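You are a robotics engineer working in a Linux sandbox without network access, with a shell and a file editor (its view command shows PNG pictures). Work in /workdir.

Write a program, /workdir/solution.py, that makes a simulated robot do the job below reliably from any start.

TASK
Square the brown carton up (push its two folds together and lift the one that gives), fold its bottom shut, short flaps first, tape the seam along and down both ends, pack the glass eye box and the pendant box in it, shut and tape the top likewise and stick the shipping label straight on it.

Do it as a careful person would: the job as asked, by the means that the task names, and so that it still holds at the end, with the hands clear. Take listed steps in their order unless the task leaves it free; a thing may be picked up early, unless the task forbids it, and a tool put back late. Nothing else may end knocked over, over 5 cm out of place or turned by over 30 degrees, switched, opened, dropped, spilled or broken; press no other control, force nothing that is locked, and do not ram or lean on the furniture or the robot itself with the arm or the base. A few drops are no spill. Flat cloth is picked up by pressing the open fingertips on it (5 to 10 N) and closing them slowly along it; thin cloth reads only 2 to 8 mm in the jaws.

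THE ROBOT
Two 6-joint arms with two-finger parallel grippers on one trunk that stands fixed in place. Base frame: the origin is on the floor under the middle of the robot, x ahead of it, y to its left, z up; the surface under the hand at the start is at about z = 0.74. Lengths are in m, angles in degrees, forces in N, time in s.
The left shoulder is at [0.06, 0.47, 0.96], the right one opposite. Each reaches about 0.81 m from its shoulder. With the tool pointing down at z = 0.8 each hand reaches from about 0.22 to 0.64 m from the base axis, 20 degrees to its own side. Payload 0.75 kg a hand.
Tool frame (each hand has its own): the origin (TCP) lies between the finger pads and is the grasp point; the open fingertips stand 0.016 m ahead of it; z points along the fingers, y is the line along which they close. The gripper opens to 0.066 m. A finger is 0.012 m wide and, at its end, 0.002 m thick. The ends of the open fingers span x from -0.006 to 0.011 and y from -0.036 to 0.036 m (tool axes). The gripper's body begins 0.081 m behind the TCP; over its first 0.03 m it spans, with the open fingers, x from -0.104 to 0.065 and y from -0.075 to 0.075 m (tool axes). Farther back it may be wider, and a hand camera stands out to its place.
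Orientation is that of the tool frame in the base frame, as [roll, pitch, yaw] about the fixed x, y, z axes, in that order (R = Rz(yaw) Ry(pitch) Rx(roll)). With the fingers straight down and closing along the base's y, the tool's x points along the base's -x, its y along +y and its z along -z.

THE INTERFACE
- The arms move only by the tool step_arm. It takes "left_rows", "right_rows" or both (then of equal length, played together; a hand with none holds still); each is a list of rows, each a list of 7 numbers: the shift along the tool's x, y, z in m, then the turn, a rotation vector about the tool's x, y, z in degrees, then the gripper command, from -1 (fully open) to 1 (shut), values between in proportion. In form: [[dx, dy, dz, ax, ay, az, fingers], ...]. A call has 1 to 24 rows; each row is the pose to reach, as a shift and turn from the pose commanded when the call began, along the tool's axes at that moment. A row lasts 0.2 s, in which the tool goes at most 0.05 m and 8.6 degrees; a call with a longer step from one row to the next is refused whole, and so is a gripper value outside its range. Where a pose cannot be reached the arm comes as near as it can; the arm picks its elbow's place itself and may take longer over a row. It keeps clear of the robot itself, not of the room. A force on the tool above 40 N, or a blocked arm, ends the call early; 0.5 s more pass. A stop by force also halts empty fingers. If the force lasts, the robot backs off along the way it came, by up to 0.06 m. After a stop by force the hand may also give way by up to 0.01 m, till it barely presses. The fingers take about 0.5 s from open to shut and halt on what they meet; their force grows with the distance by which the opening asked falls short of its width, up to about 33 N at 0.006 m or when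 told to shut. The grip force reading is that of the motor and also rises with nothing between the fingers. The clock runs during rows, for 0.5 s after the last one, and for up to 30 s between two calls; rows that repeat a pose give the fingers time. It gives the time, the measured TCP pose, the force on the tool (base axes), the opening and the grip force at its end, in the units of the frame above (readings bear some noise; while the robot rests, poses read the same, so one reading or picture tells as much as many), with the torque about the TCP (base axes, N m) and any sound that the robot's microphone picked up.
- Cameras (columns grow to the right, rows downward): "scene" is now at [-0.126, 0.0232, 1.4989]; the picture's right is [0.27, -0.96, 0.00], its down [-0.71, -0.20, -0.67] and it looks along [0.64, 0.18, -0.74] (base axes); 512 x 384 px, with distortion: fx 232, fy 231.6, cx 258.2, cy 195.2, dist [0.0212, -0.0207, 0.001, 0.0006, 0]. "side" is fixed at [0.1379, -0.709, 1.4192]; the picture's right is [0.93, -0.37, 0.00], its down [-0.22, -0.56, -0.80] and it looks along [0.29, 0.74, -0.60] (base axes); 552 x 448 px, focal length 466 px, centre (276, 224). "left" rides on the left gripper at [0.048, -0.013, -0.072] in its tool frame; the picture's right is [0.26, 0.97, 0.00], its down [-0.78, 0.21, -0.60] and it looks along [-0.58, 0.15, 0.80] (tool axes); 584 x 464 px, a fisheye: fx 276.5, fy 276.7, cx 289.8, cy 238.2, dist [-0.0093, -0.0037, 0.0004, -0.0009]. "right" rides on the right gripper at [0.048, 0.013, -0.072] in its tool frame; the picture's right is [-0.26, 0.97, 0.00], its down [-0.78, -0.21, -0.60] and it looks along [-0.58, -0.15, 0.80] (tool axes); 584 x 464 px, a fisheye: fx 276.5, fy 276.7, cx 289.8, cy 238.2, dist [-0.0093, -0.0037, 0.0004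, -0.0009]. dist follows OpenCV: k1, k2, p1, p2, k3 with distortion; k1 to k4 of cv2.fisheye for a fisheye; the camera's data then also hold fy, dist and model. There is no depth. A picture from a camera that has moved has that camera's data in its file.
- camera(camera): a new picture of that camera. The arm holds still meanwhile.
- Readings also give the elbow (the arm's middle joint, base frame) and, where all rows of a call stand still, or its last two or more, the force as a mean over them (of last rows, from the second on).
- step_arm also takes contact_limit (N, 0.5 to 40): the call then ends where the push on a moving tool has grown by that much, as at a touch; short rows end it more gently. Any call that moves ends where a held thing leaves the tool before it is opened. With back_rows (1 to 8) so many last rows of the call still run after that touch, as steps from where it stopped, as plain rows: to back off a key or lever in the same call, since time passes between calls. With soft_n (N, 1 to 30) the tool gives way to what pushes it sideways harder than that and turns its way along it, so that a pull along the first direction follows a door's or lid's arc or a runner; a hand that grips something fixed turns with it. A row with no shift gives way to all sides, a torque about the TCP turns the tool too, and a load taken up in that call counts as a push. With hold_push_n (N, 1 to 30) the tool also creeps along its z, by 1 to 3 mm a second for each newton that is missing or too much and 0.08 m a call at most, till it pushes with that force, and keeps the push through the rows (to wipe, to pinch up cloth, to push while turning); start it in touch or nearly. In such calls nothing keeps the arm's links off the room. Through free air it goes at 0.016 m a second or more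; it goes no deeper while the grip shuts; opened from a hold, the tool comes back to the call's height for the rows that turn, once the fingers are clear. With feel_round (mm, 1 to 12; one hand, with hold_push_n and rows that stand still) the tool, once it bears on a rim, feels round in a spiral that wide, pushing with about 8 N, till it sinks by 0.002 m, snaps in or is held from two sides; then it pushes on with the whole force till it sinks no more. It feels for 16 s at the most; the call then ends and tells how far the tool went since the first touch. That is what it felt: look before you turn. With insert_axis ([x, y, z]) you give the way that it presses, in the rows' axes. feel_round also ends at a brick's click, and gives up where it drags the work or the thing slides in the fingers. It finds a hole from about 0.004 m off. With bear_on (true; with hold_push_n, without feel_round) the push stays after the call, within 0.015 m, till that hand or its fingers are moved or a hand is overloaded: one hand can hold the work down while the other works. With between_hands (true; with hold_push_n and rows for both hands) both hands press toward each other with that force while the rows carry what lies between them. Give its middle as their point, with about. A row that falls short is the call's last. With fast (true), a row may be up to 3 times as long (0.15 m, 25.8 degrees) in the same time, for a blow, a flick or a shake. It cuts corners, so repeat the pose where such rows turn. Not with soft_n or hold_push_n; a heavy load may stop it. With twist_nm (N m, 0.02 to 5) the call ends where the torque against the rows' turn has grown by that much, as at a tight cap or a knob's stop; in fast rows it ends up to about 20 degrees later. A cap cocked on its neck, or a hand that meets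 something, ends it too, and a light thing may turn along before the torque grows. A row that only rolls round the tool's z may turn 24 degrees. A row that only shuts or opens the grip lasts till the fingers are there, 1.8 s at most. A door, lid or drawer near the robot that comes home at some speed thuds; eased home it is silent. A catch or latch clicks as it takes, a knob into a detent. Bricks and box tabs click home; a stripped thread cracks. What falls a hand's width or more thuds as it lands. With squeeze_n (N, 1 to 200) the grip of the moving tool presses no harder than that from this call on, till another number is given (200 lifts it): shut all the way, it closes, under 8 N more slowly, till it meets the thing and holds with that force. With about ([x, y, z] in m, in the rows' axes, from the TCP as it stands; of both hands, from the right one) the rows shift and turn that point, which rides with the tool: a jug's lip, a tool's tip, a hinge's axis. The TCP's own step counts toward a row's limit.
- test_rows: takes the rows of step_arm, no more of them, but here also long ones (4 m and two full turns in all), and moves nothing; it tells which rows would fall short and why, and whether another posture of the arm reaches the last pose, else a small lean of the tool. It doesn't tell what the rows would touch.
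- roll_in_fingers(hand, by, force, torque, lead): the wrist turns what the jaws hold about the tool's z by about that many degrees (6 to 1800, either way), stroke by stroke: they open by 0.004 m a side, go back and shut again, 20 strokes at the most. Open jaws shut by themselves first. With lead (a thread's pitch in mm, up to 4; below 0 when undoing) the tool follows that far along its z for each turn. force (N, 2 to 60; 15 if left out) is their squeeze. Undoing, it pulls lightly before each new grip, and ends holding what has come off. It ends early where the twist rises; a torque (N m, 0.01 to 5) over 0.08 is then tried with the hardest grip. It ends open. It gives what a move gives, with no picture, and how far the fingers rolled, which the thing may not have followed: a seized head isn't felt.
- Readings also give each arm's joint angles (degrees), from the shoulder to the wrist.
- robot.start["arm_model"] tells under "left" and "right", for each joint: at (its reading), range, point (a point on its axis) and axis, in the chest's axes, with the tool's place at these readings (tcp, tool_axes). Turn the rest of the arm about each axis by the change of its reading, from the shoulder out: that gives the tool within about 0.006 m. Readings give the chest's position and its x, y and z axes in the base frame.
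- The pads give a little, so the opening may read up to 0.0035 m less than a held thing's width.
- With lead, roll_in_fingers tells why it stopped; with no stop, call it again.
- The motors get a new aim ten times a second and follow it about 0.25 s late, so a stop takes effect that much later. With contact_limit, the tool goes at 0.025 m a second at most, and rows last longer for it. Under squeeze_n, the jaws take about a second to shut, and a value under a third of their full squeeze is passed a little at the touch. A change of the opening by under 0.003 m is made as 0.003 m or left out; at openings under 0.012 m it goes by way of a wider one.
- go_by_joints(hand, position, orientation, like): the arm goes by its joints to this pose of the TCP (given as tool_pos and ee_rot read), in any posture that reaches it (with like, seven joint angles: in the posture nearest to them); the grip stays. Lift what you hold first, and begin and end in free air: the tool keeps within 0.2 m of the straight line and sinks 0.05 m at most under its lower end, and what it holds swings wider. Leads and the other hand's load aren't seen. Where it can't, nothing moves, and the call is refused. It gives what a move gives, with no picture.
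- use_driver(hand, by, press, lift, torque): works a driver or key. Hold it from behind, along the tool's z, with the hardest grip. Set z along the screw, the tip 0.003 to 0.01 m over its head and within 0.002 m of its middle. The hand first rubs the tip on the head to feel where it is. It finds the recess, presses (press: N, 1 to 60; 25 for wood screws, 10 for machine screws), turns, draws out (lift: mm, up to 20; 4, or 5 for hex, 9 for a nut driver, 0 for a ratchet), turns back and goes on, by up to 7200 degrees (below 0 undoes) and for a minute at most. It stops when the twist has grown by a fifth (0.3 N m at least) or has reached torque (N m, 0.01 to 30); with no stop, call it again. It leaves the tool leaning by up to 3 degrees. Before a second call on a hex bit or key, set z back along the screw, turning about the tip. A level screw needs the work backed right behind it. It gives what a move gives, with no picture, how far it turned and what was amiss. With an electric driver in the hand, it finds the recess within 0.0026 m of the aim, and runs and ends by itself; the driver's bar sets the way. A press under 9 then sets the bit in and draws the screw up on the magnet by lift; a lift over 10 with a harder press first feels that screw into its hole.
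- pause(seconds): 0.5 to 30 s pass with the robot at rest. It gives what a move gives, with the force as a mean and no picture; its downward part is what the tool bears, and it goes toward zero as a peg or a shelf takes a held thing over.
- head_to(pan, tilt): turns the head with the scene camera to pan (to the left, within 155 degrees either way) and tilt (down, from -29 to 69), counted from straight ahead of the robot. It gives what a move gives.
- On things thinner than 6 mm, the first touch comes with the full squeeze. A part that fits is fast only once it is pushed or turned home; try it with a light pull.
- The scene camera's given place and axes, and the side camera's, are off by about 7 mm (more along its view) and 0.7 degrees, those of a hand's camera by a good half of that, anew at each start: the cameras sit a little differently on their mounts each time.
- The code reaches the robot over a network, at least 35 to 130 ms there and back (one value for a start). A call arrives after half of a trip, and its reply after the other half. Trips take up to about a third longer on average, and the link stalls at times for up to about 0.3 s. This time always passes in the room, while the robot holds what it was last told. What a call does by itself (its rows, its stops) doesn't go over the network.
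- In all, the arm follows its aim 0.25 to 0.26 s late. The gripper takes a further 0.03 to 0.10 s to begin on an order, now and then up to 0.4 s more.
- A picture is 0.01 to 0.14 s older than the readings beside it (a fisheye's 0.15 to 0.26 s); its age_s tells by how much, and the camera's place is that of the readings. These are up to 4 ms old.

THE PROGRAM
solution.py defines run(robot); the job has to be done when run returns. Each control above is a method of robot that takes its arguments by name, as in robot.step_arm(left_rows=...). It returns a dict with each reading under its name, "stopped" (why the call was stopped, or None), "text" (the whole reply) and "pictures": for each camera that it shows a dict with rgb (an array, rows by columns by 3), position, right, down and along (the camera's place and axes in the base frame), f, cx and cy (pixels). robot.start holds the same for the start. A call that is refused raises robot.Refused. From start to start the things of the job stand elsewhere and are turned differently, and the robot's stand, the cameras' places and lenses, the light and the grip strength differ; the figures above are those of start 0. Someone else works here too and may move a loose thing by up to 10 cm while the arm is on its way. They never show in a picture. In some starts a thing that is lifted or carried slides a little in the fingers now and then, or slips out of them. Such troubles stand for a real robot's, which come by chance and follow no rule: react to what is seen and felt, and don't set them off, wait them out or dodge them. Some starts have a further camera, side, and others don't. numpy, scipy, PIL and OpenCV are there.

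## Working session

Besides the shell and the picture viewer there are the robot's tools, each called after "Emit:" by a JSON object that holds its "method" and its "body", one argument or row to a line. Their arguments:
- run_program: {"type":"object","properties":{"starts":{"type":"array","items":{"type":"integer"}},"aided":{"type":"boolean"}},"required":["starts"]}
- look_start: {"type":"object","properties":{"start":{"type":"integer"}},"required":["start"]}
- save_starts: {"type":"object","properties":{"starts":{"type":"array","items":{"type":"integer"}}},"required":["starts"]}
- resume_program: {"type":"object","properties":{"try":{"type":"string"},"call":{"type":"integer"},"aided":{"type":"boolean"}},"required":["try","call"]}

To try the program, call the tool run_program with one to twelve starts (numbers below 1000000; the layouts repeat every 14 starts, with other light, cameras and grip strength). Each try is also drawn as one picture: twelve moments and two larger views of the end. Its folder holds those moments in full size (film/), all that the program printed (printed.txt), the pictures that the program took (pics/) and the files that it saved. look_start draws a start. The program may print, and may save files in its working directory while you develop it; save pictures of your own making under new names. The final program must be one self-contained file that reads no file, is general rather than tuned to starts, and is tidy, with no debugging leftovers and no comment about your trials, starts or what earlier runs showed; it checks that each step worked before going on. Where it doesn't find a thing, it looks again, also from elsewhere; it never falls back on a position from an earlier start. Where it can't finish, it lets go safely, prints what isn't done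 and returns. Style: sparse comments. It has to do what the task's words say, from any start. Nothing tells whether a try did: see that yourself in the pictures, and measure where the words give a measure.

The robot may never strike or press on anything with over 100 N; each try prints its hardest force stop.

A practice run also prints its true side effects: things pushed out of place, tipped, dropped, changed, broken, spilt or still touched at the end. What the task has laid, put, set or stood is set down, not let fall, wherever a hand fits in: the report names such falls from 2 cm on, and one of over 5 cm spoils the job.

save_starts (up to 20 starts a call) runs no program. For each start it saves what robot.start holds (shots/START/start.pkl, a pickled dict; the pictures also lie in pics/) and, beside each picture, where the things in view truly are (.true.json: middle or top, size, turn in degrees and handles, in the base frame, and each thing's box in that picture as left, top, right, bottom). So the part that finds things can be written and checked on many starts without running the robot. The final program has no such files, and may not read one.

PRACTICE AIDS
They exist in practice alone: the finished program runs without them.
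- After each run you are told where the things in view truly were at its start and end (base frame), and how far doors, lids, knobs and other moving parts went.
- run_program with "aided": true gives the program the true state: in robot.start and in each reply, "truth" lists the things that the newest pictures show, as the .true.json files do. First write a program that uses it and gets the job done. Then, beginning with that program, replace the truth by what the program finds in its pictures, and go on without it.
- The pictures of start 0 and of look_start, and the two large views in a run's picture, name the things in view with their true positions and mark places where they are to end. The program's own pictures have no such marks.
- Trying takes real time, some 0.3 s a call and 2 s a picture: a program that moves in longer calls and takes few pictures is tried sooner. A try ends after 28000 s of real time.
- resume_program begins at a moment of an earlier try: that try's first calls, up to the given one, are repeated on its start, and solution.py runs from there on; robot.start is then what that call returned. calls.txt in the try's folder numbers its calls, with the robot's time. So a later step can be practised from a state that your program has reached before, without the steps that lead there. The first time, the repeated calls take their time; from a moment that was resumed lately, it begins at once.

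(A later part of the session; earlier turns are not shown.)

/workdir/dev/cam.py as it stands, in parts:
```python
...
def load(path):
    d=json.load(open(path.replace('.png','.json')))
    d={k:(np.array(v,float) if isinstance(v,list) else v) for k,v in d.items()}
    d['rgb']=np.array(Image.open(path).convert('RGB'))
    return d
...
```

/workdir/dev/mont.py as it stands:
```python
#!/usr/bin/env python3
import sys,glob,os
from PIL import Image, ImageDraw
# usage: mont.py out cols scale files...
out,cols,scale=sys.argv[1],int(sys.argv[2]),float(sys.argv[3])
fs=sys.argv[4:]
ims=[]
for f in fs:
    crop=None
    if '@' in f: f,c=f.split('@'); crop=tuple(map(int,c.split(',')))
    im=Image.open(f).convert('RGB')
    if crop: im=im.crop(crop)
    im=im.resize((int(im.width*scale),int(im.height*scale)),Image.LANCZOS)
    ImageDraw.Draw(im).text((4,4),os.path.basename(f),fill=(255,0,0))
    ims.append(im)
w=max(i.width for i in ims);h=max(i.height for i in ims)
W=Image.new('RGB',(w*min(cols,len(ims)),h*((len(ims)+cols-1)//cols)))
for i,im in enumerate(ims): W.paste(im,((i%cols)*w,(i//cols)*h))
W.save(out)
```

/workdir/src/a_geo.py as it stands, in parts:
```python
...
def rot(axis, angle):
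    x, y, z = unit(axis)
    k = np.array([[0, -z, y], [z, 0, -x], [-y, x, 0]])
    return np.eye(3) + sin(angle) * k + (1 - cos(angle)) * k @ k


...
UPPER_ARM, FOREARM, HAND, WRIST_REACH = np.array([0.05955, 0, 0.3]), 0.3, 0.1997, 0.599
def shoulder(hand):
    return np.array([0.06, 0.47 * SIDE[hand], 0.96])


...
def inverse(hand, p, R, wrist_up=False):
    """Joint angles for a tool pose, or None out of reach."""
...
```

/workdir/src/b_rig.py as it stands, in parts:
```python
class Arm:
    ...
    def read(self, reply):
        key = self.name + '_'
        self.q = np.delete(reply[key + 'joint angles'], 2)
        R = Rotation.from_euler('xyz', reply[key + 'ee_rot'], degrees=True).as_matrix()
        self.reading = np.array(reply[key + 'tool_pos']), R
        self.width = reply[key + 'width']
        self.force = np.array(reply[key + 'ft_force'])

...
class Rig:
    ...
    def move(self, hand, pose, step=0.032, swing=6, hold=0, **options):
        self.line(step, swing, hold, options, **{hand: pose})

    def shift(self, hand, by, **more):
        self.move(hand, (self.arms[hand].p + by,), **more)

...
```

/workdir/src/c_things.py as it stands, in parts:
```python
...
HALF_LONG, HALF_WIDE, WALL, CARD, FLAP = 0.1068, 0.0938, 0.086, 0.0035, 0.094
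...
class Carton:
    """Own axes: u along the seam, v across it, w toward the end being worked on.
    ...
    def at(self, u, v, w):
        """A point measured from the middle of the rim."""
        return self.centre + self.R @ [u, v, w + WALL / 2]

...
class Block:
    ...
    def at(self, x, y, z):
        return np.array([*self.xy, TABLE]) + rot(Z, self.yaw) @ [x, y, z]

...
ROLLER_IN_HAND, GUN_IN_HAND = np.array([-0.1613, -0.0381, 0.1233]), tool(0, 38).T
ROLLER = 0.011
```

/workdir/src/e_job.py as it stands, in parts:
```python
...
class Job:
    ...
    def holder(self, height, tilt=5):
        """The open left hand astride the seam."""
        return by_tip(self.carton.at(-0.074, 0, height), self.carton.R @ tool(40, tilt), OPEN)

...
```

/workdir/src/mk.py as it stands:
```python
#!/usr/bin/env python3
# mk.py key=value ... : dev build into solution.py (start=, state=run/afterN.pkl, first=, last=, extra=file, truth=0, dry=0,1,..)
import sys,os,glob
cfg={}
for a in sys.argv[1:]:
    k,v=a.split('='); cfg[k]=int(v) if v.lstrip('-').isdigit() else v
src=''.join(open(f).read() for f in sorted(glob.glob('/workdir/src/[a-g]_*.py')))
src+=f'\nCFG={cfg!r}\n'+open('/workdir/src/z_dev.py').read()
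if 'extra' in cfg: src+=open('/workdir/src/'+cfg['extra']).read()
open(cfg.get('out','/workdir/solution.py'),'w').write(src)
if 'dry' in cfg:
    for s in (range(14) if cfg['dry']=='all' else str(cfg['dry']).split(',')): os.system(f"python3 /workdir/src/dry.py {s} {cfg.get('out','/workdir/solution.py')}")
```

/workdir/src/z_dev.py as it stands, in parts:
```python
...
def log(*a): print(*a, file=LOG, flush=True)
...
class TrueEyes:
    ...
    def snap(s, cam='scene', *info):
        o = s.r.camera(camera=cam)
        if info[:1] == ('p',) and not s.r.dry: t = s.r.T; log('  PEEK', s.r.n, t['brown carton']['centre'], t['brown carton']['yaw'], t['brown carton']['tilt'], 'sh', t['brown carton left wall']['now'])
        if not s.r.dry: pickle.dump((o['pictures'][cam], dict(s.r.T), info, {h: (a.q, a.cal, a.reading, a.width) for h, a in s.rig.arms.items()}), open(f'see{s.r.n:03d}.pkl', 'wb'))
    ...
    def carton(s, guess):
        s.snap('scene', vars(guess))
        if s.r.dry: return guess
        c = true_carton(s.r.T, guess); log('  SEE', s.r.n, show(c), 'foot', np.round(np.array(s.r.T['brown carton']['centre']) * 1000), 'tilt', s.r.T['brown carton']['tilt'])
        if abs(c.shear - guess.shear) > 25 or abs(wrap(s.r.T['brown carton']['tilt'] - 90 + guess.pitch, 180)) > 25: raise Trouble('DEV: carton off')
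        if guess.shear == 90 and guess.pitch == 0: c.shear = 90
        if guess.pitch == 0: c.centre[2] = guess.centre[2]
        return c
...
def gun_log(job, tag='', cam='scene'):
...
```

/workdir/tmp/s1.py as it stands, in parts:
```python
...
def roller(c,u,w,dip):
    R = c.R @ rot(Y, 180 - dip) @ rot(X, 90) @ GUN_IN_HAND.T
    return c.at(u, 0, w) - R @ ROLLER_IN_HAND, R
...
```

View /workdir/tmp/m.png

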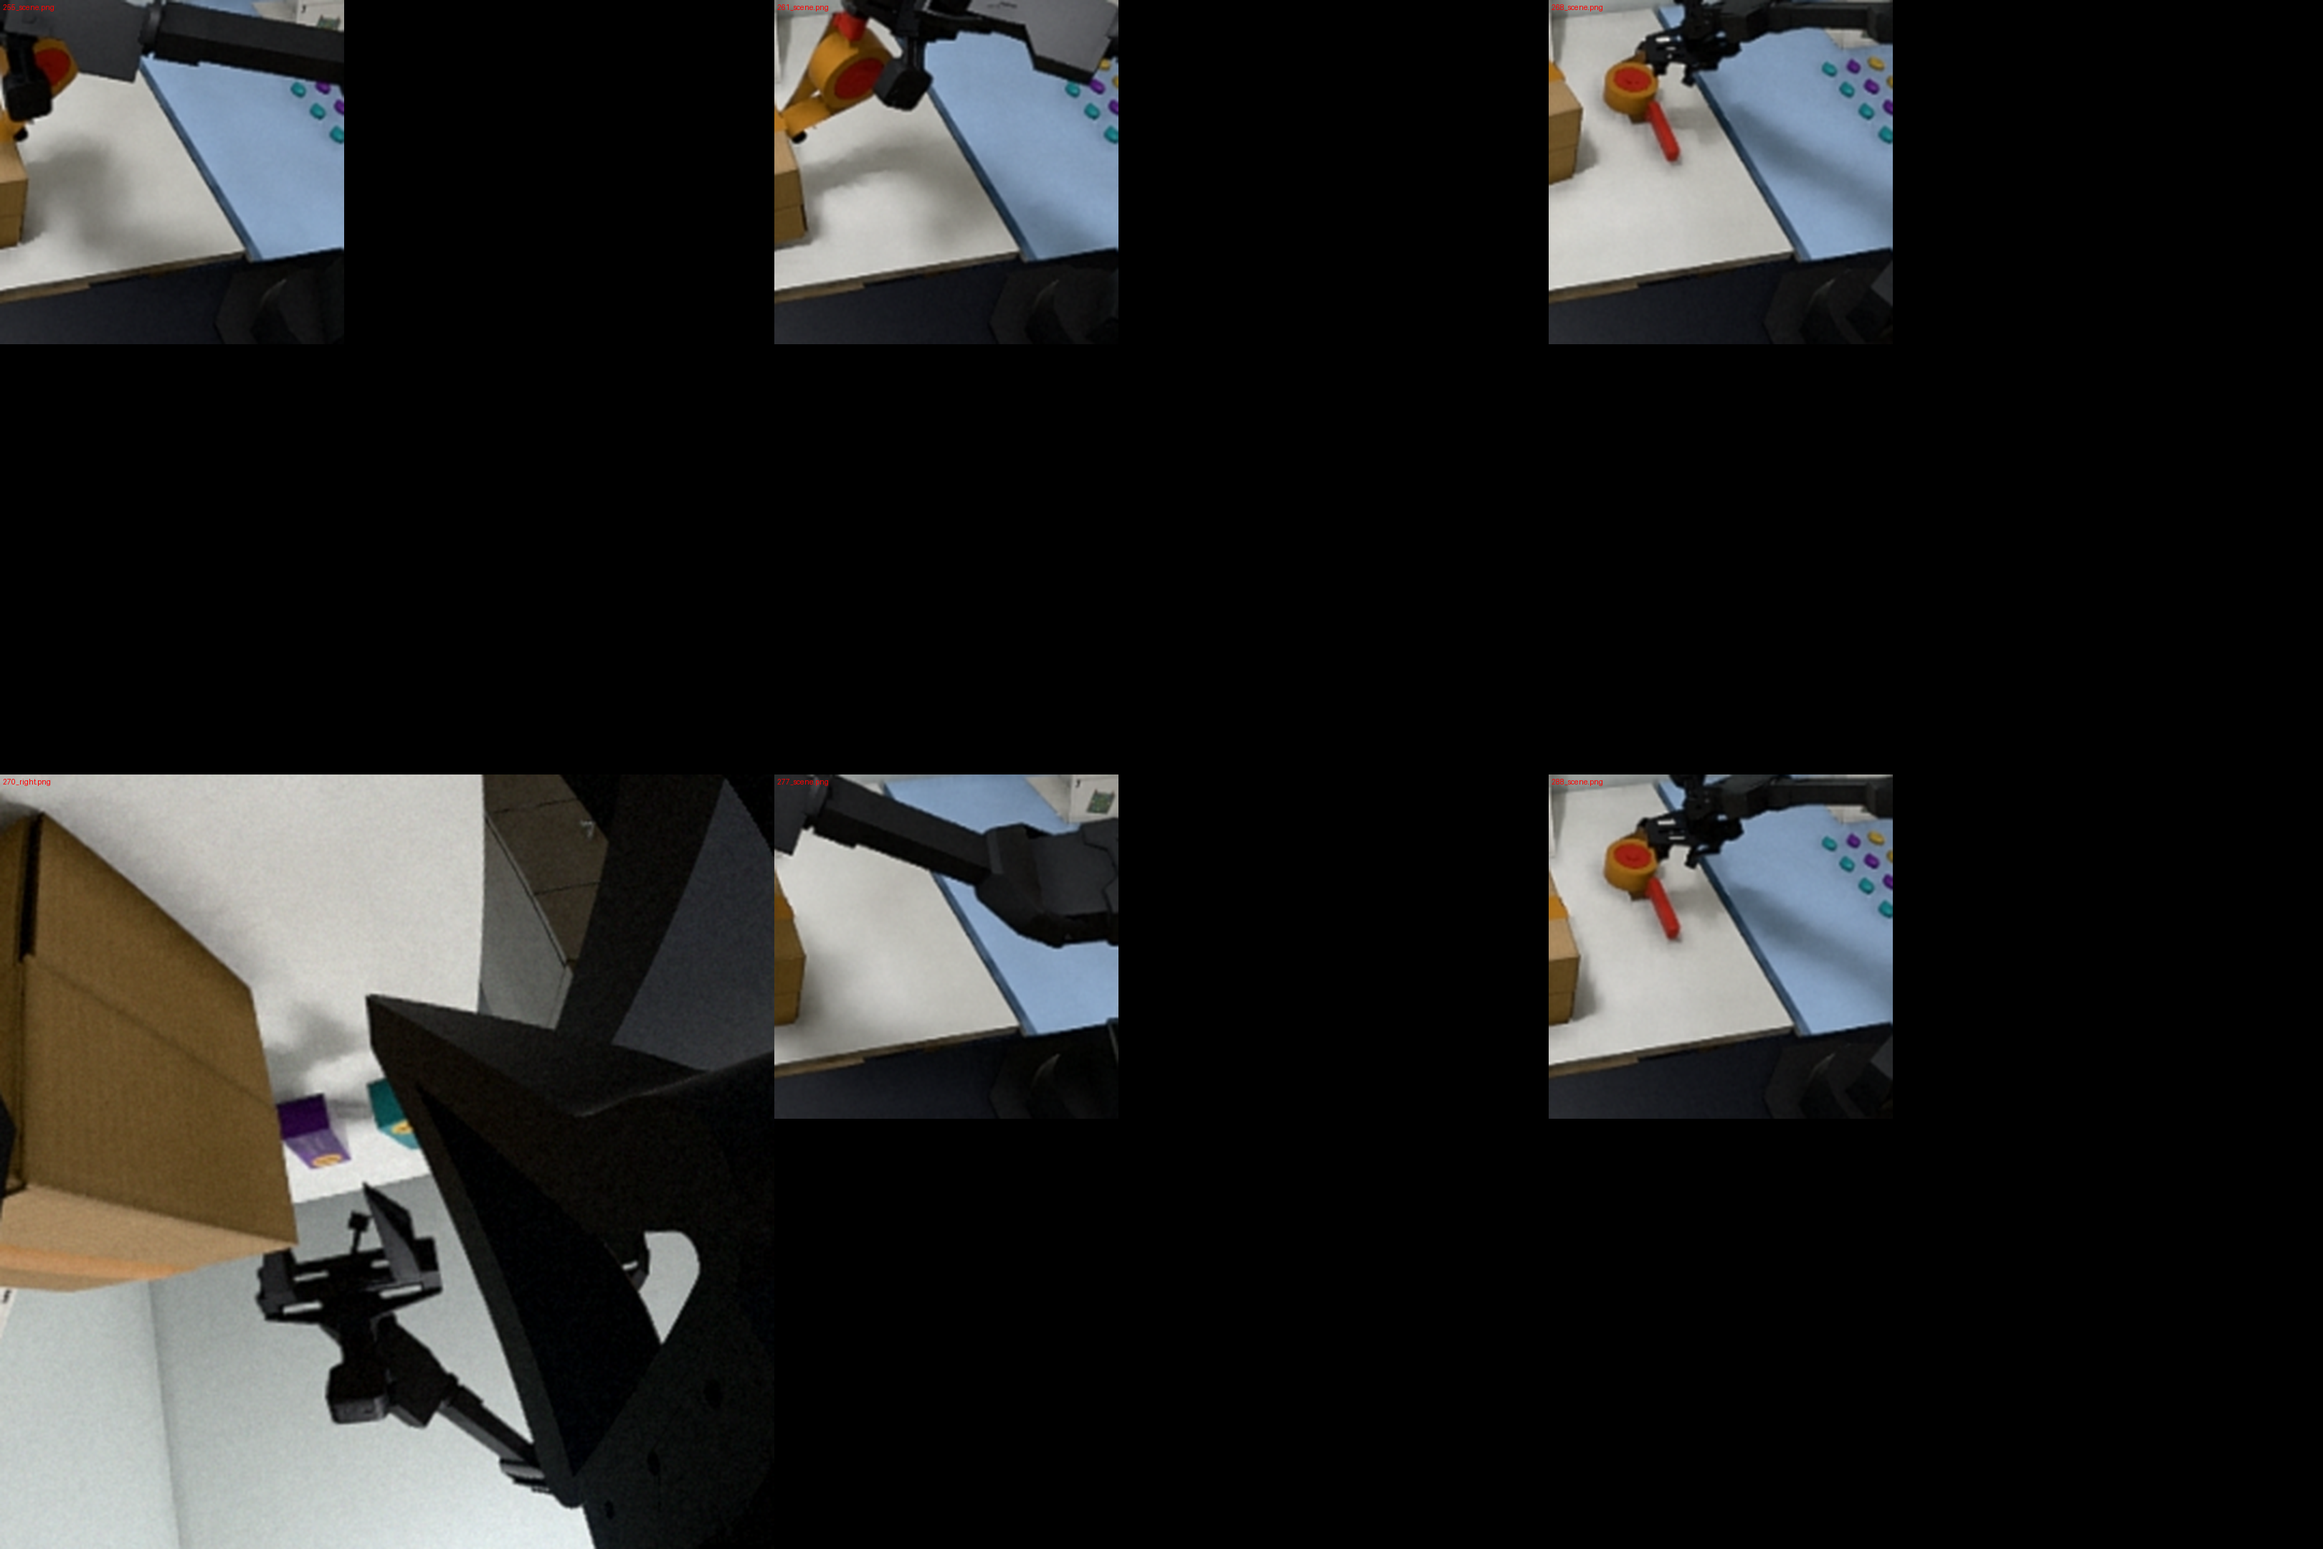

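```bash
cd /workdir
cat > src/xh.py <<'E'
def helpers(job):
    rig=job.rig; off=np.zeros(3)
    def pose(u,w,dip):
        p,R,g=job.roller(u,w,dip); return p+job.carton.R@off,R,g
    def go(u,w,dip,tag='',step=0.012,look=True,fix=0):
        rig.move('right',pose(u,w,dip),step=step,swing=2.5)
        if look:
            t=gun_log(job,tag)
            if fix and t is not None: off[:]+=fix*(np.array([u,0,w])-t)
    return go,off,pose,HALF_LONG+CARD/2+ROLLER,ROLLER+CARD/2
E
sed -i "s|if 'extra' in cfg: src+=open|if 'extra' in cfg: src+=open('/workdir/src/xh.py').read()+open|" src/mk.py
cat > src/x1.py <<'E'
def extra(job):
    go,off,pose,wall,top=helpers(job); off[:]=[0,0.018,0.022]
    go(wall+0.025,-0.035,10,look=False)
    go(wall+0.02,-0.04,0,fix=1)
    go(wall+0.008,-0.04,0,fix=0.7)
    for d in (0.01,0.02,0.03,0.04,0.05): go(wall-d,-0.04,0,f'd{d}')
    for w in (-0.03,-0.02,-0.01): go(wall-0.05,w,0,f'w{w}',0.005)
    go(wall+0.04,-0.01,0); go(wall+0.04,0.03,25); job.eyes.snap('side')
E
cd src; python3 mk.py start=0 state=071_start0/after8.pkl last=8 extra=x1.py quiet=999 dry=0
```

```text
ERROR  Trouble('the right hand cannot reach [ 0.65  -0.303  0.873]') extra:1096 go:1088 move:301 line:297 play:988 play:273 commands:203
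[0] calls 146 t 89
```

```bash
cd /workdir; cat tmp/h.py; cat > tmp/s.py <<'E'
exec(open('/workdir/tmp/h.py').read())
import pickle
cal=pickle.load(open('/workdir/dev/cal.pkl','rb'))[0]['right']; print(cal[:6])
c=Carton(np.array([0.392,-0.074,0.876]),-45)
for dip in (-5,0,5,10,15):
  for u in (0.14,0.07):
    R=c.R@rot(Y,180-dip)@rot(X,90)@GUN_IN_HAND.T; p=c.at(u,0.018,-0.018)-R@ROLLER_IN_HAND
    for up in (0,):
        q=inverse('right',p,R,up); print(dip,u,p.round(3),None if q is None else (q-cal[:6]).round(0), np.linalg.norm(p-HAND*R[:,2]-shoulder('right')).round(3))
E
python3 tmp/s.py
```

```text
import glob,numpy as np
exec(''.join(open(f).read() for f in sorted(glob.glob('/workdir/src/[a-g]_*.py'))))
np.set_printoptions(precision=0,suppress=True,linewidth=170)
[-0. -1.  0.  2. -2.  5.]
-5 0.14 [ 1. -0.  1.] [ -2.  74.  47.  93.  90. 148.] 0.576
-5 0.07 [ 1. -0.  1.] [  3.  64.  70.  97.  88. 135.] 0.527
0 0.14 [ 1. -0.  1.] [ -3.  71.  49.  90.  89. 147.] 0.574
0 0.07 [ 1. -0.  1.] [  2.  60.  71.  94.  86. 134.] 0.524
5 0.14 [ 1. -0.  1.] [ -3.  67.  50.  87.  88. 145.] 0.571
5 0.07 [ 1. -0.  1.] [  2.  57.  72.  91.  83. 133.] 0.521
10 0.14 [ 1. -0.  1.] [ -3.  63.  52.  84.  86. 143.] 0.568
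10 0.07 [ 1. -0.  1.] [  2.  53.  73.  89.  81. 132.] 0.518
15 0.14 [ 1. -0.  1.] [ -3.  60.  54.  82.  84. 142.] 0.564
15 0.07 [ 1. -0.  1.] [  3.  49.  75.  86.  79. 131.] 0.515
```

```bash
cd /workdir; sed -i 's/precision=0/precision=3/' tmp/h.py; cat > src/x1.py <<'E'
def extra(job):
    go,off,pose,wall,top=helpers(job); off[:]=[0,0.018,0.022]
    go(wall+0.02,-0.035,12,look=False)
    go(wall+0.012,-0.035,7,fix=1)
    go(wall,-0.035,3,look=False)
    for d in (0.01,0.02,0.03,0.04,0.05): go(wall-d,-0.035,0,f'd{d}')
    for w in (-0.025,-0.015,-0.005): go(wall-0.05,w,0,f'w{w}',0.005)
    go(wall+0.0,-0.005,5,look=False); go(wall+0.04,0.0,20); job.eyes.snap('side')
E
cd src; python3 mk.py start=0 state=071_start0/after8.pkl last=8 extra=x1.py quiet=999 dry=0
```

```text
[0] calls 169 t 108
```

Emit:
{"method": "resume_program", "body": {
  "try": "071_start0",
  "call": 145,
  "aided": true
}}

```text
start 0: the program ran to its end; ended at 261 s after 24 calls; force stops 0; side effects: carton back bottom is still touched; carton front bottom is still touched; parcel gun is still touched; picture: runs/077_start0/film.png
truly, at the start (base frame, m): brown carton middle [0.412, -0.028, 0.742], turned -90.0 degrees; glass eye box middle [0.297, 0.156, 0.765], turned -52.0 degrees; brown carton inside top [0.375, -0.028, 0.836], turned -90.0 degrees; pendant box middle [0.402, 0.206, 0.76], turned 94.0 degrees; shipping label middle [0.51, 0.18, 0.815], turned -90.0 degrees; brown carton left bottom flap middle [0.326, -0.015, 0.749], turned to 0.0 degrees (shut 90.0, open 0.0); brown carton front bottom flap middle [0.322, -0.028, 0.742], turned to 0.0 degrees (shut 90.0, open 0.0); brown carton left wall middle [0.412, -0.015, 0.749], turned to 2.0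 degrees (shut 90.0, open 0.0); brown carton back bottom flap middle [0.322, -0.212, 0.752], turned to 0.0 degrees (shut 90.0, open 0.0); brown carton back wall middle [0.412, -0.212, 0.752], turned to 178.0 degrees (shut 90.0, open 0.0); brown carton right bottom flap middle [0.326, -0.225, 0.745], turned to -0.0 degrees (shut 90.0, open 0.0); brown carton left top flap middle [0.498, -0.015, 0.749], turned to 0.0 degrees (shut 90.0, open 0.0); brown carton front top flap middle [0.502, -0.028, 0.742], turned to 0.0 degrees (shut 90.0, open 0.0); brown carton right wall middle [0.412, -0.225, 0.745], turned to 2.0 degrees (shut 90.0, open 0.0); brown carton back top flap middle [0.502, -0.212, 0.752], turned to 0.0 degrees (shut 90.0, open 0.0); brown carton right top flap middle [0.498, -0.225, 0.745], turned to -0.0 degrees (shut 90.0, open 0.0)
truly, at the end (base frame, m): brown carton middle [0.322, -0.134, 0.877], turned -45.0 degrees; glass eye box middle [0.297, 0.156, 0.765], turned -52.0 degrees; brown carton inside top [0.388, -0.066, 0.914], turned -45.0 degrees; pendant box middle [0.402, 0.206, 0.76], turned 94.0 degrees; shipping label middle [0.51, 0.18, 0.815], turned -90.0 degrees; brown carton left bottom flap middle [0.346, -0.026, 0.916], turned to 89.9 degrees (shut 90.0, open 0.0); brown carton left wall middle [0.313, 0.008, 0.876], turned to 89.0 degrees (shut 90.0, open 0.0); brown carton front bottom flap middle [0.355, -0.1, 0.92], turned to 89.2 degrees (shut 90.0, open 0.0); brown carton back bottom flap middle [0.423, -0.035, 0.92], turned to 90.1 degrees (shut 90.0, open 0.0); red tape gun middle [0.62, -0.295, 0.918], turned 140.0 degrees; brown carton right bottom flap middle [0.432, -0.109, 0.916], turned to 89.9 degrees (shut 90.0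, open 0.0); brown carton back wall middle [0.456, -0.001, 0.877], turned to 91.0 degrees (shut 90.0, open 0.0); brown carton left top flap middle [0.313, 0.008, 0.79], turned to 0.0 degrees (shut 90.0, open 0.0); brown carton right wall middle [0.465, -0.142, 0.877], turned to 89.0 degrees (shut 90.0, open 0.0); brown carton front top flap middle [0.323, -0.133, 0.786], turned to 1.9 degrees (shut 90.0, open 0.0); brown carton right top flap middle [0.465, -0.143, 0.79], turned to -0.0 degrees (shut 90.0, open 0.0)
truly, parts that move: brown carton left bottom flap turns from 90 (shut) to 0 (open) degrees: 0 at the start, 0 to 90 on the way, 89.9 at the end; brown carton front bottom flap turns from 90 (shut) to 0 (open) degrees: 0 at the start, 0 to 90.2 on the way, 89.2 at the end; brown carton left wall turns from 90 (shut) to 0 (open) degrees: 2 at the start, 2 to 89.2 on the way, 89 at the end; brown carton back bottom flap turns from 90 (shut) to 0 (open) degrees: 0 at the start, 0 to 90.2 on the way, 90.1 at the end; brown carton back wall turns from 90 (shut) to 0 (open) degrees: 178 at the start, 90.8 to 178 on the way, 91 at the end; brown carton right bottom flap turns from 90 (shut) to 0 (open) degrees: -0 at the start, -0 to 90 on the way, 89.9 at the end; brown carton left top flap turns from 90 (shut) to 0 (open) degrees: 0 at the start, 0 to 0 on the way, 0 at the end; brown carton front top flap turns from 90 (shut) to 0 (open) degrees: 0 at the start, 0 to 3.5 on the way, 1.9 at the end
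```

```bash
cd /workdir; W=200 ./lg "GUN|ERR"; d=$(ls -dt runs/*/|head -1); python3 dev/mont.py tmp/m.png 1 2 $(ls $d/pics/*_side.png | tail -1)@230,100,552,330
```

```text
/workdir/runs/077_start0/
  GUN 148  true 127,1,-42 dip9 tilt91 | model 128,16,-30 dip9 | cmd 132,18,-13 | dq [ 0.3  0.2  0.7 -1.1 -0.5 -2.5] F1,-1,-3 w21.6 c392,-74,876 az-45 F89 K90 
  GUN 151 d0.01 true 120,-2,-31 dip1 tilt91 | model 122,15,-21 dip1 | cmd 114,17,-6 | dq [-1.1  0.3  0.8 -0.6 -0.7 -1.9] F2,-2,-2 w21.6 c392,-74,876 az-45 F89 K90 heard: rip
  GUN 153 d0.02 true 119,0,-31 dip1 tilt91 | model 121,16,-21 dip1 | cmd 103,17,-6 | dq [-1.9  0.8 -0.  -0.5 -1.  -1.3] F11,4,-10 w21.6 c393,-74,876 az-45 F89 K90 
  GUN 155 d0.03 true 119,2,-31 dip1 tilt91 | model 121,17,-21 dip1 | cmd 94,17,-7 | dq [-2.9  1.  -0.6 -0.4 -1.  -1.1] F13,5,-8 w21.6 c392,-74,876 az-45 F89 K90 
  GUN 157 d0.04 true 119,0,-31 dip1 tilt91 | model 122,18,-20 dip1 | cmd 85,17,-7 | dq [-3.6  1.1 -0.8 -0.3 -1.1 -0.7] F15,5,-8 w21.6 c392,-72,877 az-45 F90 K90 
  GUN 159 d0.05 true 119,-1,-29 dip1 tilt91 | model 122,18,-18 dip1 | cmd 79,17,-7 | dq [-4.3  0.8 -0.5 -0.1 -1.  -0.6] F14,4,-8 w21.6 c388,-69,877 az-45 F90 K90 
  GUN 161 w-0.025 true 119,-1,-20 dip1 tilt92 | model 121,17,-11 dip1 | cmd 80,17,2 | dq [-4.2  0.9 -0.3 -0.1 -1.  -1.3] F17,5,-10 w21.6 c388,-69,878 az-45 F90 K90 
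  GUN 163 w-0.015 true 119,-3,-13 dip1 tilt92 | model 122,16,-4 dip1 | cmd 82,17,12 | dq [-4.1  1.  -0.2 -0.1 -0.9 -1.8] F14,5,-8 w21.6 c387,-68,878 az-45 F90 K90 heard: rip
  GUN 165 w-0.005 true 119,-5,-5 dip2 tilt91 | model 121,16,5 dip2 | cmd 82,17,22 | dq [-4.1  0.8  0.  -0.4 -1.  -2. ] F15,5,-9 w21.6 c386,-68,878 az-45 F90 K90 
  GUN 168  true 173,-10,-6 dip21 tilt90 | model 171,12,7 dip21 | cmd 171,14,28 | dq [ 0.   0.7  1.4 -0.8 -0.5 -2.4] F-4,-2,-4 w21.6 c389,-67,876 az-45 F89 K90 
```

View /workdir/tmp/m.png

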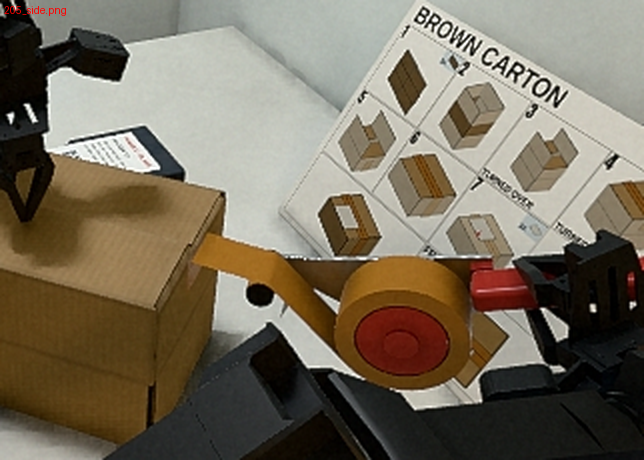

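```bash
cd /workdir
cat > src/x1.py <<'E'
def extra(job):
    go,off,pose,wall,top=helpers(job); off[:]=[0,0.018,0.022]; rig=job.rig
    for dip,w in ((70,-0.052),(70,-0.03),(45,-0.052),(45,-0.03),(30,-0.052),(30,-0.03),(17,-0.052),(17,-0.03),(8,-0.052)):
        go(wall+0.025,w,dip,look=False)
        go(wall+0.015,w,dip,fix=1)
        go(wall+0.012,w,dip,look=False)
        go(wall-0.018,w,dip,f'press'); heard=rig.heard
        go(wall-0.018,w+0.012,dip,look=False); heard+=rig.heard; log('HEARD',dip,w,heard)
        if 'rip' in heard and not rig.robot.dry: break
        go(wall+0.025,w+0.012,dip,look=False)
    go(wall-0.018,w+0.035,dip,step=0.006)
    go(wall+0.04,w+0.04,dip); job.eyes.snap('side')
E
cd src; python3 mk.py start=0 state=071_start0/after8.pkl last=8 extra=x1.py quiet=999 dry=0
```

```text
[0] calls 222 t 167 
  : R gun=7@210
```

Emit:
{"method": "resume_program", "body": {
  "try": "071_start0",
  "call": 145,
  "aided": true
}}

```text
start 0: the program ran to its end; ended at 292 s after 52 calls; force stops 0; side effects: carton back bottom is still touched; carton front bottom is still touched; parcel gun is still touched; picture: runs/078_start0/film.png
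truly, at the start (base frame, m): brown carton middle [0.412, -0.028, 0.742], turned -90.0 degrees; glass eye box middle [0.297, 0.156, 0.765], turned -52.0 degrees; brown carton inside top [0.375, -0.028, 0.836], turned -90.0 degrees; pendant box middle [0.402, 0.206, 0.76], turned 94.0 degrees; shipping label middle [0.51, 0.18, 0.815], turned -90.0 degrees; brown carton left bottom flap middle [0.326, -0.015, 0.749], turned to 0.0 degrees (shut 90.0, open 0.0); brown carton front bottom flap middle [0.322, -0.028, 0.742], turned to 0.0 degrees (shut 90.0, open 0.0); brown carton left wall middle [0.412, -0.015, 0.749], turned to 2.0 degrees (shut 90.0, open 0.0); brown carton back bottom flap middle [0.322, -0.212, 0.752], turned to 0.0 degrees (shut 90.0, open 0.0); brown carton back wall middle [0.412, -0.212, 0.752], turned to 178.0 degrees (shut 90.0, open 0.0); brown carton right bottom flap middle [0.326, -0.225, 0.745], turned to -0.0 degrees (shut 90.0, open 0.0); brown carton left top flap middle [0.498, -0.015, 0.749], turned to 0.0 degrees (shut 90.0, open 0.0); brown carton front top flap middle [0.502, -0.028, 0.742], turned to 0.0 degrees (shut 90.0, open 0.0); brown carton right wall middle [0.412, -0.225, 0.745], turned to 2.0 degrees (shut 90.0, open 0.0); brown carton back top flap middle [0.502, -0.212, 0.752], turned to 0.0 degrees (shut 90.0, open 0.0); brown carton right top flap middle [0.498, -0.225, 0.745], turned to -0.0 degrees (shut 90.0, open 0.0)
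truly, at the end (base frame, m): brown carton middle [0.325, -0.139, 0.876], turned -45.0 degrees; glass eye box middle [0.297, 0.156, 0.765], turned -52.0 degrees; brown carton inside top [0.392, -0.072, 0.914], turned -45.0 degrees; pendant box middle [0.402, 0.206, 0.76], turned 94.0 degrees; shipping label middle [0.51, 0.18, 0.815], turned -90.0 degrees; brown carton left bottom flap middle [0.35, -0.031, 0.916], turned to 89.9 degrees (shut 90.0, open 0.0); brown carton left wall middle [0.317, 0.002, 0.876], turned to 89.0 degrees (shut 90.0, open 0.0); brown carton front bottom flap middle [0.358, -0.105, 0.92], turned to 89.4 degrees (shut 90.0, open 0.0); red tape gun middle [0.618, -0.288, 0.965], turned 139.0 degrees; brown carton back bottom flap middle [0.427, -0.041, 0.92], turned to 90.1 degrees (shut 90.0, open 0.0); brown carton back wall middle [0.461, -0.007, 0.876], turned to 91.0 degrees (shut 90.0, open 0.0); brown carton right bottom flap middle [0.436, -0.115, 0.916], turned to 89.9 degrees (shut 90.0, open 0.0); brown carton left top flap middle [0.317, 0.002, 0.79], turned to 0.0 degrees (shut 90.0, open 0.0); brown carton right wall middle [0.469, -0.148, 0.876], turned to 89.0 degrees (shut 90.0, open 0.0); brown carton front top flap middle [0.327, -0.137, 0.786], turned to 2.9 degrees (shut 90.0, open 0.0); brown carton right top flap middle [0.469, -0.148, 0.79], turned to -0.0 degrees (shut 90.0, open 0.0)
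truly, parts that move: brown carton left bottom flap turns from 90 (shut) to 0 (open) degrees: 0 at the start, 0 to 89.9 on the way, 89.9 at the end; brown carton front bottom flap turns from 90 (shut) to 0 (open) degrees: 0 at the start, 0 to 89.4 on the way, 89.4 at the end; brown carton left wall turns from 90 (shut) to 0 (open) degrees: 2 at the start, 2 to 89.2 on the way, 89 at the end; brown carton back bottom flap turns from 90 (shut) to 0 (open) degrees: 0 at the start, 0 to 90.1 on the way, 90.1 at the end; brown carton back wall turns from 90 (shut) to 0 (open) degrees: 178 at the start, 90.8 to 178 on the way, 91 at the end; brown carton right bottom flap turns from 90 (shut) to 0 (open) degrees: -0 at the start, -0 to 89.9 on the way, 89.9 at the end; brown carton left top flap turns from 90 (shut) to 0 (open) degrees: 0 at the start, 0 to 0 on the way, 0 at the end; brown carton front top flap turns from 90 (shut) to 0 (open) degrees: 0 at the start, 0 to 3.5 on the way, 2.9 at the end
```

```bash
cd /workdir; W=175 ./lg "press|ERR|HEARD"; d=$(ls -dt runs/*/|head -1); python3 dev/mont.py tmp/m.png 1 2 $(ls $d/pics/*_side.png | tail -1)@230,100,552,330
```

```text
/workdir/runs/078_start0/
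  GUN 151 press true 120,-3,-52 dip72 tilt87 | model 111,13,-45 dip72 | cmd 94,20,-30 | dq [-1.   0.6  0.5 -1.  -0.3 -1.8] F6,5,-3 w21.6 c392,-74,876 az-45 F89 K90 
HEARD 70 -0.052 
  GUN 159 press true 120,-4,-32 dip73 tilt87 | model 110,11,-24 dip72 | cmd 90,18,-9 | dq [-1.2  0.7  0.4 -1.  -0.2 -1.9] F6,6,-3 w21.6 c393,-74,876 az-45 F89 K90 
HEARD 70 -0.03 
  GUN 167 press true 120,-3,-57 dip49 tilt89 | model 112,11,-45 dip47 | cmd 95,18,-27 | dq [-1.2  0.7  0.4 -1.  -0.4 -2.9] F7,5,-5 w21.6 c393,-74,876 az-45 F89 K90 
HEARD 45 -0.052 
  GUN 175 press true 119,-3,-32 dip48 tilt89 | model 112,13,-20 dip47 | cmd 93,20,-1 | dq [-1.3  0.6  0.7 -1.  -0.4 -2.5] F8,5,-5 w21.6 c393,-74,876 az-45 F89 K90 
HEARD 45 -0.03 
  GUN 183 press true 120,0,-57 dip35 tilt90 | model 115,16,-41 dip33 | cmd 96,20,-22 | dq [-1.5  0.3  0.7 -1.  -0.9 -3.1] F10,5,-6 w21.6 c393,-74,876 az-45 F89 K90 
HEARD 30 -0.052 
  GUN 191 press true 120,-2,-32 dip34 tilt90 | model 115,15,-18 dip33 | cmd 96,19,1 | dq [-1.5  0.4  0.2 -1.3 -0.8 -2.3] F11,5,-5 w21.6 c393,-73,876 az-45 F89 K90 heard: rip
HEARD 30 -0.03 heard: rip
```

View /workdir/tmp/m.png

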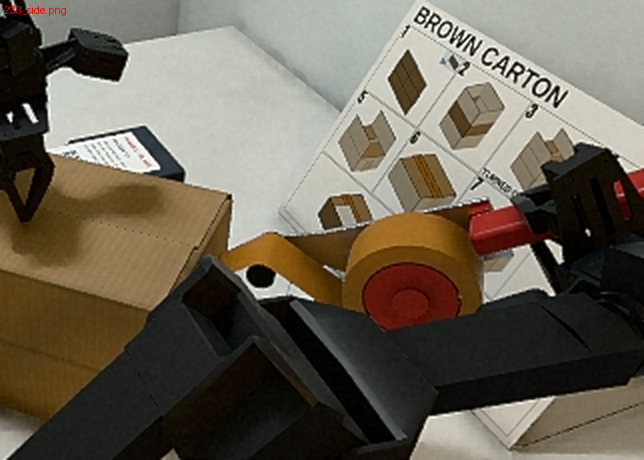

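```bash
cd /workdir
W=185 ./lg "GUN" | tail -4; tail -12 runs/078_start0/calls.txt | cut -c1-150
```

```text
  GUN 188  true 136,1,-30 dip32 tilt89 | model 131,15,-16 dip31 | cmd 130,19,0 | dq [-0.   1.1 -0.  -1.1 -0.1 -1.2] F7,7,-6 w21.6 c393,-73,876 az-45 F89 K90 
  GUN 191 press true 120,-2,-32 dip34 tilt90 | model 115,15,-18 dip33 | cmd 96,19,1 | dq [-1.5  0.4  0.2 -1.3 -0.8 -2.3] F11,5,-5 w21.6 c393,-73,876 az-45 F89 K90 heard: rip
  GUN 194  true 119,-1,-2 dip34 tilt90 | model 114,13,12 dip33 | cmd 96,19,36 | dq [-1.5  0.9  0.2 -1.  -0.3 -3.7] F4,1,-7 w21.6 c393,-73,876 az-45 F89 K90 
  GUN 196  true 164,-2,10 dip34 tilt90 | model 158,14,26 dip32 | cmd 154,19,41 | dq [-0.2  0.5 -0.1 -1.2  0.2 -1.7] F-6,-6,-4 w21.6 c393,-73,876 az-45 F89 K90 
186 284.1 s step_arm
187 284.9 s step_arm
188 285.1 s camera
189 285.9 s step_arm
190 287.1 s step_arm
191 287.2 s camera
192 288.2 s step_arm
193 289.7 s step_arm
194 289.8 s camera
195 291.4 s step_arm
196 291.5 s camera
197 291.6 s camera
```

```bash
cd /workdir; cat > src/x1.py <<'E'
def extra(job):
    go,off,pose,wall,top=helpers(job); off[:]=[-0.003,0.018,0.028]; rig=job.rig; dip=30
    go(wall+0.025,-0.05,dip,look=False)
    go(wall+0.015,-0.05,dip,fix=1)
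    for w in (-0.048,-0.044,-0.04,-0.036,-0.032,-0.028):
        go(wall+0.004,w,dip,look=False)
        go(wall-0.022,w,dip,'press')
        if 'rip' in rig.heard: break
    d=0.022
    go(wall-d,-0.015,dip,'up',0.006)
    go(wall-d,0.002,dip,'up',0.006)
    go(wall-d,0.010,dip,'up',0.006)
    go(wall-d+0.004,0.016,dip+5,'corner',0.006)
    off[:]+=[-0.004,0,-0.006]
    go(HALF_LONG-0.008,top-0.001,50,'corner',0.006)
    go(HALF_LONG-0.012,top-0.006,72,'top',0.006)
    go(0.06,top-0.007,75,'top',0.008)
    job.eyes.snap('left')
    rig.move('left', job.holder(-0.004, 45), step=0.015) if 0 else None
    go(0.025,top-0.007,75,'top',0.008)
    rig.shift('left', job.carton.R @ [-0.01, 0, 0.03]); rig.shift('left', job.carton.R @ [-0.15, -0.03, 0.06])
    go(-0.04,top-0.007,75,'top',0.008)
    go(-0.10,top-0.007,75,'top',0.008)
    go(-0.10,0.05,75,'lift',0.008)
    go(-0.06,0.05,75,'back',0.008)
    go(-0.02,0.05,75,'back',0.008)
    go(0.05,0.07,70,'back',0.012)
    go(0.2,0.12,60,'away',0.014); job.eyes.snap('side'); job.eyes.snap('left')
E
cd src; python3 mk.py start=0 state=071_start0/after8.pkl last=8 extra=x1.py quiet=999 dry=0 | cut -c1-400
```

```text
ERROR  Trouble('the right hand cannot reach [ 0.41  -0.063  1.133]') extra:1115 go:1088 move:301 line:297 play:988 play:273 commands:203
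[0] calls 172 t 118
```

```bash
cd /workdir; cat > tmp/s.py <<'E'
exec(open('/workdir/tmp/h.py').read())
def Q(c,u,w,dip,up=0):
    R=c.R@rot(Y,180-dip)@rot(X,90)@GUN_IN_HAND.T; p=c.at(u,0.018,w+0.02)-R@ROLLER_IN_HAND
    q=inverse('right',p,R,up); return q,np.linalg.norm(p-HAND*R[:,2]-shoulder('right')),p
for z in (0.876,0.79):
 for az in (-30,-45,-60,-75):
  c=Carton(np.array([0.385,-0.075,z]),az); print('z',z,'az',az)
  for u,w,dip in ((0.135,-0.045,32),(0.1,0.01,32),(0.1,0.01,70),(0,0.01,70),(-0.1,0.01,70),(-0.1,0.05,70),(-0.1,0.01,110),(-0.12,-0.04,150)):
    q,d,p=Q(c,u,w,dip); print('   ',u,w,dip,None if q is None else q.round(0),d.round(3))
E
python3 tmp/s.py
```

```text
z 0.876 az -30
    0.135 -0.045 32 None 0.637
    0.1 0.01 32 None 0.619
    0.1 0.01 70 [ 18.  29.  51.  47.  70. 143.] 0.57
    0 0.01 70 [ 28.  15.  74.  45.  57. 144.] 0.518
    -0.1 0.01 70 [ 40.   6.  86.  40.  46. 153.] 0.482
    -0.1 0.05 70 [ 40.   6.  78.  36.  52. 159.] 0.506
    -0.1 0.01 110 [  74.    4.   84.  -33.   47. -163.] 0.488
    -0.12 -0.04 150 [  99.   28.   82.  -78.   69. -140.] 0.493
z 0.876 az -45
    0.135 -0.045 32 [ -1.  44.  66.  75.  74. 138.] 0.538
    0.1 0.01 32 [  2.  35.  71.  75.  72. 142.] 0.525
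    0.1 0.01 70 [ 17.  12.  78.  44.  54. 147.] 0.507
    0 0.01 70 [ 30.   5.  87.  36.  43. 158.] 0.477
    -0.1 0.01 70 [ 45.   2.  90.  21.  35. 179.] 0.467
    -0.1 0.05 70 [  45.    3.   83.   18.   42. -177.] 0.492
    -0.1 0.01 110 [  76.   15.   68.  -43.   60. -149.] 0.533
    -0.12 -0.04 150 [  94.   51.   40.  -72.   83. -156.] 0.586
z 0.876 az -60
    0.135 -0.045 32 [ -6.  25. 101.  85.  63. 123.] 0.431
    0.1 0.01 32 [ -2.  16. 102.  83.  60. 131.] 0.425
    0.1 0.01 70 [ 19.  -2.  96.  34.  40. 161.] 0.448
    0 0.01 70 [  35.   -3.   97.   15.   33. -173.] 0.444
    -0.1 0.01 70 [  51.    1.   92.   -9.   33. -144.] 0.463
    -0.1 0.05 70 [  51.    2.   84.   -8.   40. -146.] 0.488
    -0.1 0.01 110 [  76.   31.   44.  -47.   77. -145.] 0.581
    -0.12 -0.04 150 None 0.672
z 0.876 az -75
    0.135 -0.045 32 [-11.   8. 128.  98.  55. 111.] 0.318
    0.1 0.01 32 [ -5.  -2. 127.  94.  49. 124.] 0.323
    0.1 0.01 70 [  25.  -14.  109.    8.   31. -164.] 0.4
    0 0.01 70 [  43.   -8.  102.  -20.   33. -130.] 0.424
    -0.1 0.01 70 [  57.    3.   90.  -34.   41. -112.] 0.469
    -0.1 0.05 70 [  57.    3.   82.  -30.   48. -118.] 0.494
    -0.1 0.01 110 None 0.63
    -0.12 -0.04 150 None 0.748
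z 0.79 az -30
    0.135 -0.045 32 None 0.633
    0.1 0.01 32 None 0.606
    0.1 0.01 70 [ 18.  29.  68.  53.  59. 129.] 0.532
    0 0.01 70 [ 28.  17.  88.  55.  47. 129.] 0.476
    -0.1 0.01 70 [ 40.   9.  99.  53.  35. 136.] 0.437
    -0.1 0.05 70 [ 40.   7.  94.  46.  40. 145.] 0.456
    -0.1 0.01 110 [  74.    5.   98.  -45.   34. -147.] 0.439
    -0.12 -0.04 150 [  99.   35.   88.  -83.   67. -127.] 0.476
z 0.79 az -45
    0.135 -0.045 32 [ -1.  52.  68.  78.  72. 128.] 0.533
    0.1 0.01 32 [  2.  42.  76.  79.  70. 130.] 0.511
    0.1 0.01 70 [ 17.  14.  91.  54.  43. 131.] 0.465
    0 0.01 70 [ 30.   8. 100.  51.  31. 140.] 0.432
    -0.1 0.01 70 [ 45.   5. 103.  35.  21. 163.] 0.421
    -0.1 0.05 70 [ 45.   4.  98.  27.  27. 172.] 0.441
    -0.1 0.01 110 [  76.   16.   84.  -51.   49. -135.] 0.488
    -0.12 -0.04 150 [  94.   55.   49.  -74.   80. -144.] 0.573
z 0.79 az -60
    0.135 -0.045 32 [ -6.  35. 102.  91.  63. 109.] 0.425
    0.1 0.01 32 [ -2.  25. 107.  91.  60. 115.] 0.407
    0.1 0.01 70 [ 19.   1. 109.  51.  28. 142.] 0.4
    0 0.01 70 [ 35.   0. 110.  27.  17. 173.] 0.395
    -0.1 0.01 70 [  51.    5.  105.  -17.   17. -135.] 0.416
    -0.1 0.05 70 [  51.    3.   99.  -12.   24. -140.] 0.436
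    -0.1 0.01 110 [  76.   28.   65.  -52.   65. -130.] 0.541
    -0.12 -0.04 150 None 0.66
z 0.79 az -75
    0.135 -0.045 32 [-11.  23. 130. 109.  59.  91.] 0.31
    0.1 0.01 32 [ -5.  11. 132. 109.  53. 101.] 0.299
    0.1 0.01 70 [  25.  -10.  122.   16.   15. -173.] 0.345
    0 0.01 70 [  43.   -4.  115.  -36.   19. -113.] 0.373
    -0.1 0.01 70 [ 57.   6. 103. -49.  29. -93.] 0.423
    -0.1 0.05 70 [  57.    4.   97.  -41.   34. -103.] 0.443
    -0.1 0.01 110 [  74.   45.   35.  -52.   83. -132.] 0.593
    -0.12 -0.04 150 None 0.737
```

```bash
cd /workdir; python3 - <<'E'
s=open('/workdir/src/x1.py').read()
s=s.replace("""    go(-0.04,top-0.007,75,'top',0.008)
    go(-0.10,top-0.007,75,'top',0.008)
    go(-0.10,0.05,75,'lift',0.008)
    go(-0.06,0.05,75,'back',0.008)
    go(-0.02,0.05,75,'back',0.008)
    go(0.05,0.07,70,'back',0.012)
""","""    go(-0.03,top-0.007,70,'top',0.008)
    go(-0.03,0.03,70,'lift',0.008)
    go(-0.03,0.05,70,'lift',0.008)
    go(0.0,0.05,70,'back',0.008)
    go(0.03,0.05,70,'back',0.008)
    go(0.06,0.06,70,'back',0.012)
""").replace("    rig.move('left', job.holder(-0.004, 45), step=0.015) if 0 else None\n","").replace(",75,",",72,")
open('/workdir/src/x1.py','w').write(s)
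E
cd src; python3 mk.py start=0 state=071_start0/after8.pkl last=8 extra=x1.py quiet=999 dry=0 | cut -c1-400
```

```text
[0] calls 186 t 132
```

Emit:
{"method": "resume_program", "body": {
  "try": "071_start0",
  "call": 145,
  "aided": true
}}

```text
start 0: the program ran to its end; ended at 288 s after 50 calls; force stops 0; side effects: parcel gun is still touched; picture: runs/079_start0/film.png
truly, at the start (base frame, m): brown carton middle [0.412, -0.028, 0.742], turned -90.0 degrees; glass eye box middle [0.297, 0.156, 0.765], turned -52.0 degrees; brown carton inside top [0.375, -0.028, 0.836], turned -90.0 degrees; pendant box middle [0.402, 0.206, 0.76], turned 94.0 degrees; shipping label middle [0.51, 0.18, 0.815], turned -90.0 degrees; brown carton left bottom flap middle [0.326, -0.015, 0.749], turned to 0.0 degrees (shut 90.0, open 0.0); brown carton front bottom flap middle [0.322, -0.028, 0.742], turned to 0.0 degrees (shut 90.0, open 0.0); brown carton left wall middle [0.412, -0.015, 0.749], turned to 2.0 degrees (shut 90.0, open 0.0); brown carton back bottom flap middle [0.322, -0.212, 0.752], turned to 0.0 degrees (shut 90.0, open 0.0); brown carton back wall middle [0.412, -0.212, 0.752], turned to 178.0 degrees (shut 90.0, open 0.0); brown carton right bottom flap middle [0.326, -0.225, 0.745], turned to -0.0 degrees (shut 90.0, open 0.0); brown carton left top flap middle [0.498, -0.015, 0.749], turned to 0.0 degrees (shut 90.0, open 0.0); brown carton front top flap middle [0.502, -0.028, 0.742], turned to 0.0 degrees (shut 90.0, open 0.0); brown carton right wall middle [0.412, -0.225, 0.745], turned to 2.0 degrees (shut 90.0, open 0.0); brown carton back top flap middle [0.502, -0.212, 0.752], turned to 0.0 degrees (shut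 90.0, open 0.0); brown carton right top flap middle [0.498, -0.225, 0.745], turned to -0.0 degrees (shut 90.0, open 0.0)
truly, at the end (base frame, m): brown carton middle [0.277, -0.093, 0.876], turned -44.0 degrees; glass eye box middle [0.296, 0.157, 0.765], turned -52.0 degrees; brown carton inside top [0.343, -0.025, 0.914], turned -44.0 degrees; pendant box middle [0.402, 0.206, 0.76], turned 94.0 degrees; shipping label middle [0.51, 0.18, 0.815], turned -90.0 degrees; red tape gun middle [0.639, -0.287, 1.14], turned 113.0 degrees; brown carton left bottom flap middle [0.3, 0.015, 0.916], turned to 89.7 degrees (shut 90.0, open 0.0); brown carton left wall middle [0.267, 0.048, 0.876], turned to 89.1 degrees (shut 90.0, open 0.0); brown carton front bottom flap middle [0.31, -0.059, 0.92], turned to 89.6 degrees (shut 90.0, open 0.0); brown carton back bottom flap middle [0.377, 0.007, 0.92], turned to 89.7 degrees (shut 90.0, open 0.0); brown carton left top flap middle [0.267, 0.048, 0.79], turned to 1.1 degrees (shut 90.0, open 0.0); brown carton back wall middle [0.41, 0.041, 0.876], turned to 90.9 degrees (shut 90.0, open 0.0); brown carton right bottom flap middle [0.387, -0.067, 0.916], turned to 89.7 degrees (shut 90.0, open 0.0); brown carton front top flap middle [0.278, -0.092, 0.786], turned to 1.4 degrees (shut 90.0, open 0.0); brown carton right wall middle [0.421, -0.1, 0.876], turned to 89.1 degrees (shut 90.0, open 0.0); brown carton right top flap middle [0.421, -0.1, 0.79], turned to 0.0 degrees (shut 90.0, open 0.0)
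truly, parts that move: brown carton left bottom flap turns from 90 (shut) to 0 (open) degrees: 0 at the start, 0 to 90 on the way, 89.7 at the end; brown carton front bottom flap turns from 90 (shut) to 0 (open) degrees: 0 at the start, 0 to 89.6 on the way, 89.6 at the end; brown carton left wall turns from 90 (shut) to 0 (open) degrees: 2 at the start, 2 to 89.2 on the way, 89.1 at the end; brown carton back bottom flap turns from 90 (shut) to 0 (open) degrees: 0 at the start, 0 to 90.2 on the way, 89.7 at the end; brown carton back wall turns from 90 (shut) to 0 (open) degrees: 178 at the start, 90.8 to 178 on the way, 90.9 at the end; brown carton right bottom flap turns from 90 (shut) to 0 (open) degrees: -0 at the start, -0 to 90 on the way, 89.7 at the end; brown carton left top flap turns from 90 (shut) to 0 (open) degrees: 0 at the start, 0 to 1.1 on the way, 1.1 at the end; brown carton front top flap turns from 90 (shut) to 0 (open) degrees: 0 at the start, 0 to 3.5 on the way, 1.4 at the end
```

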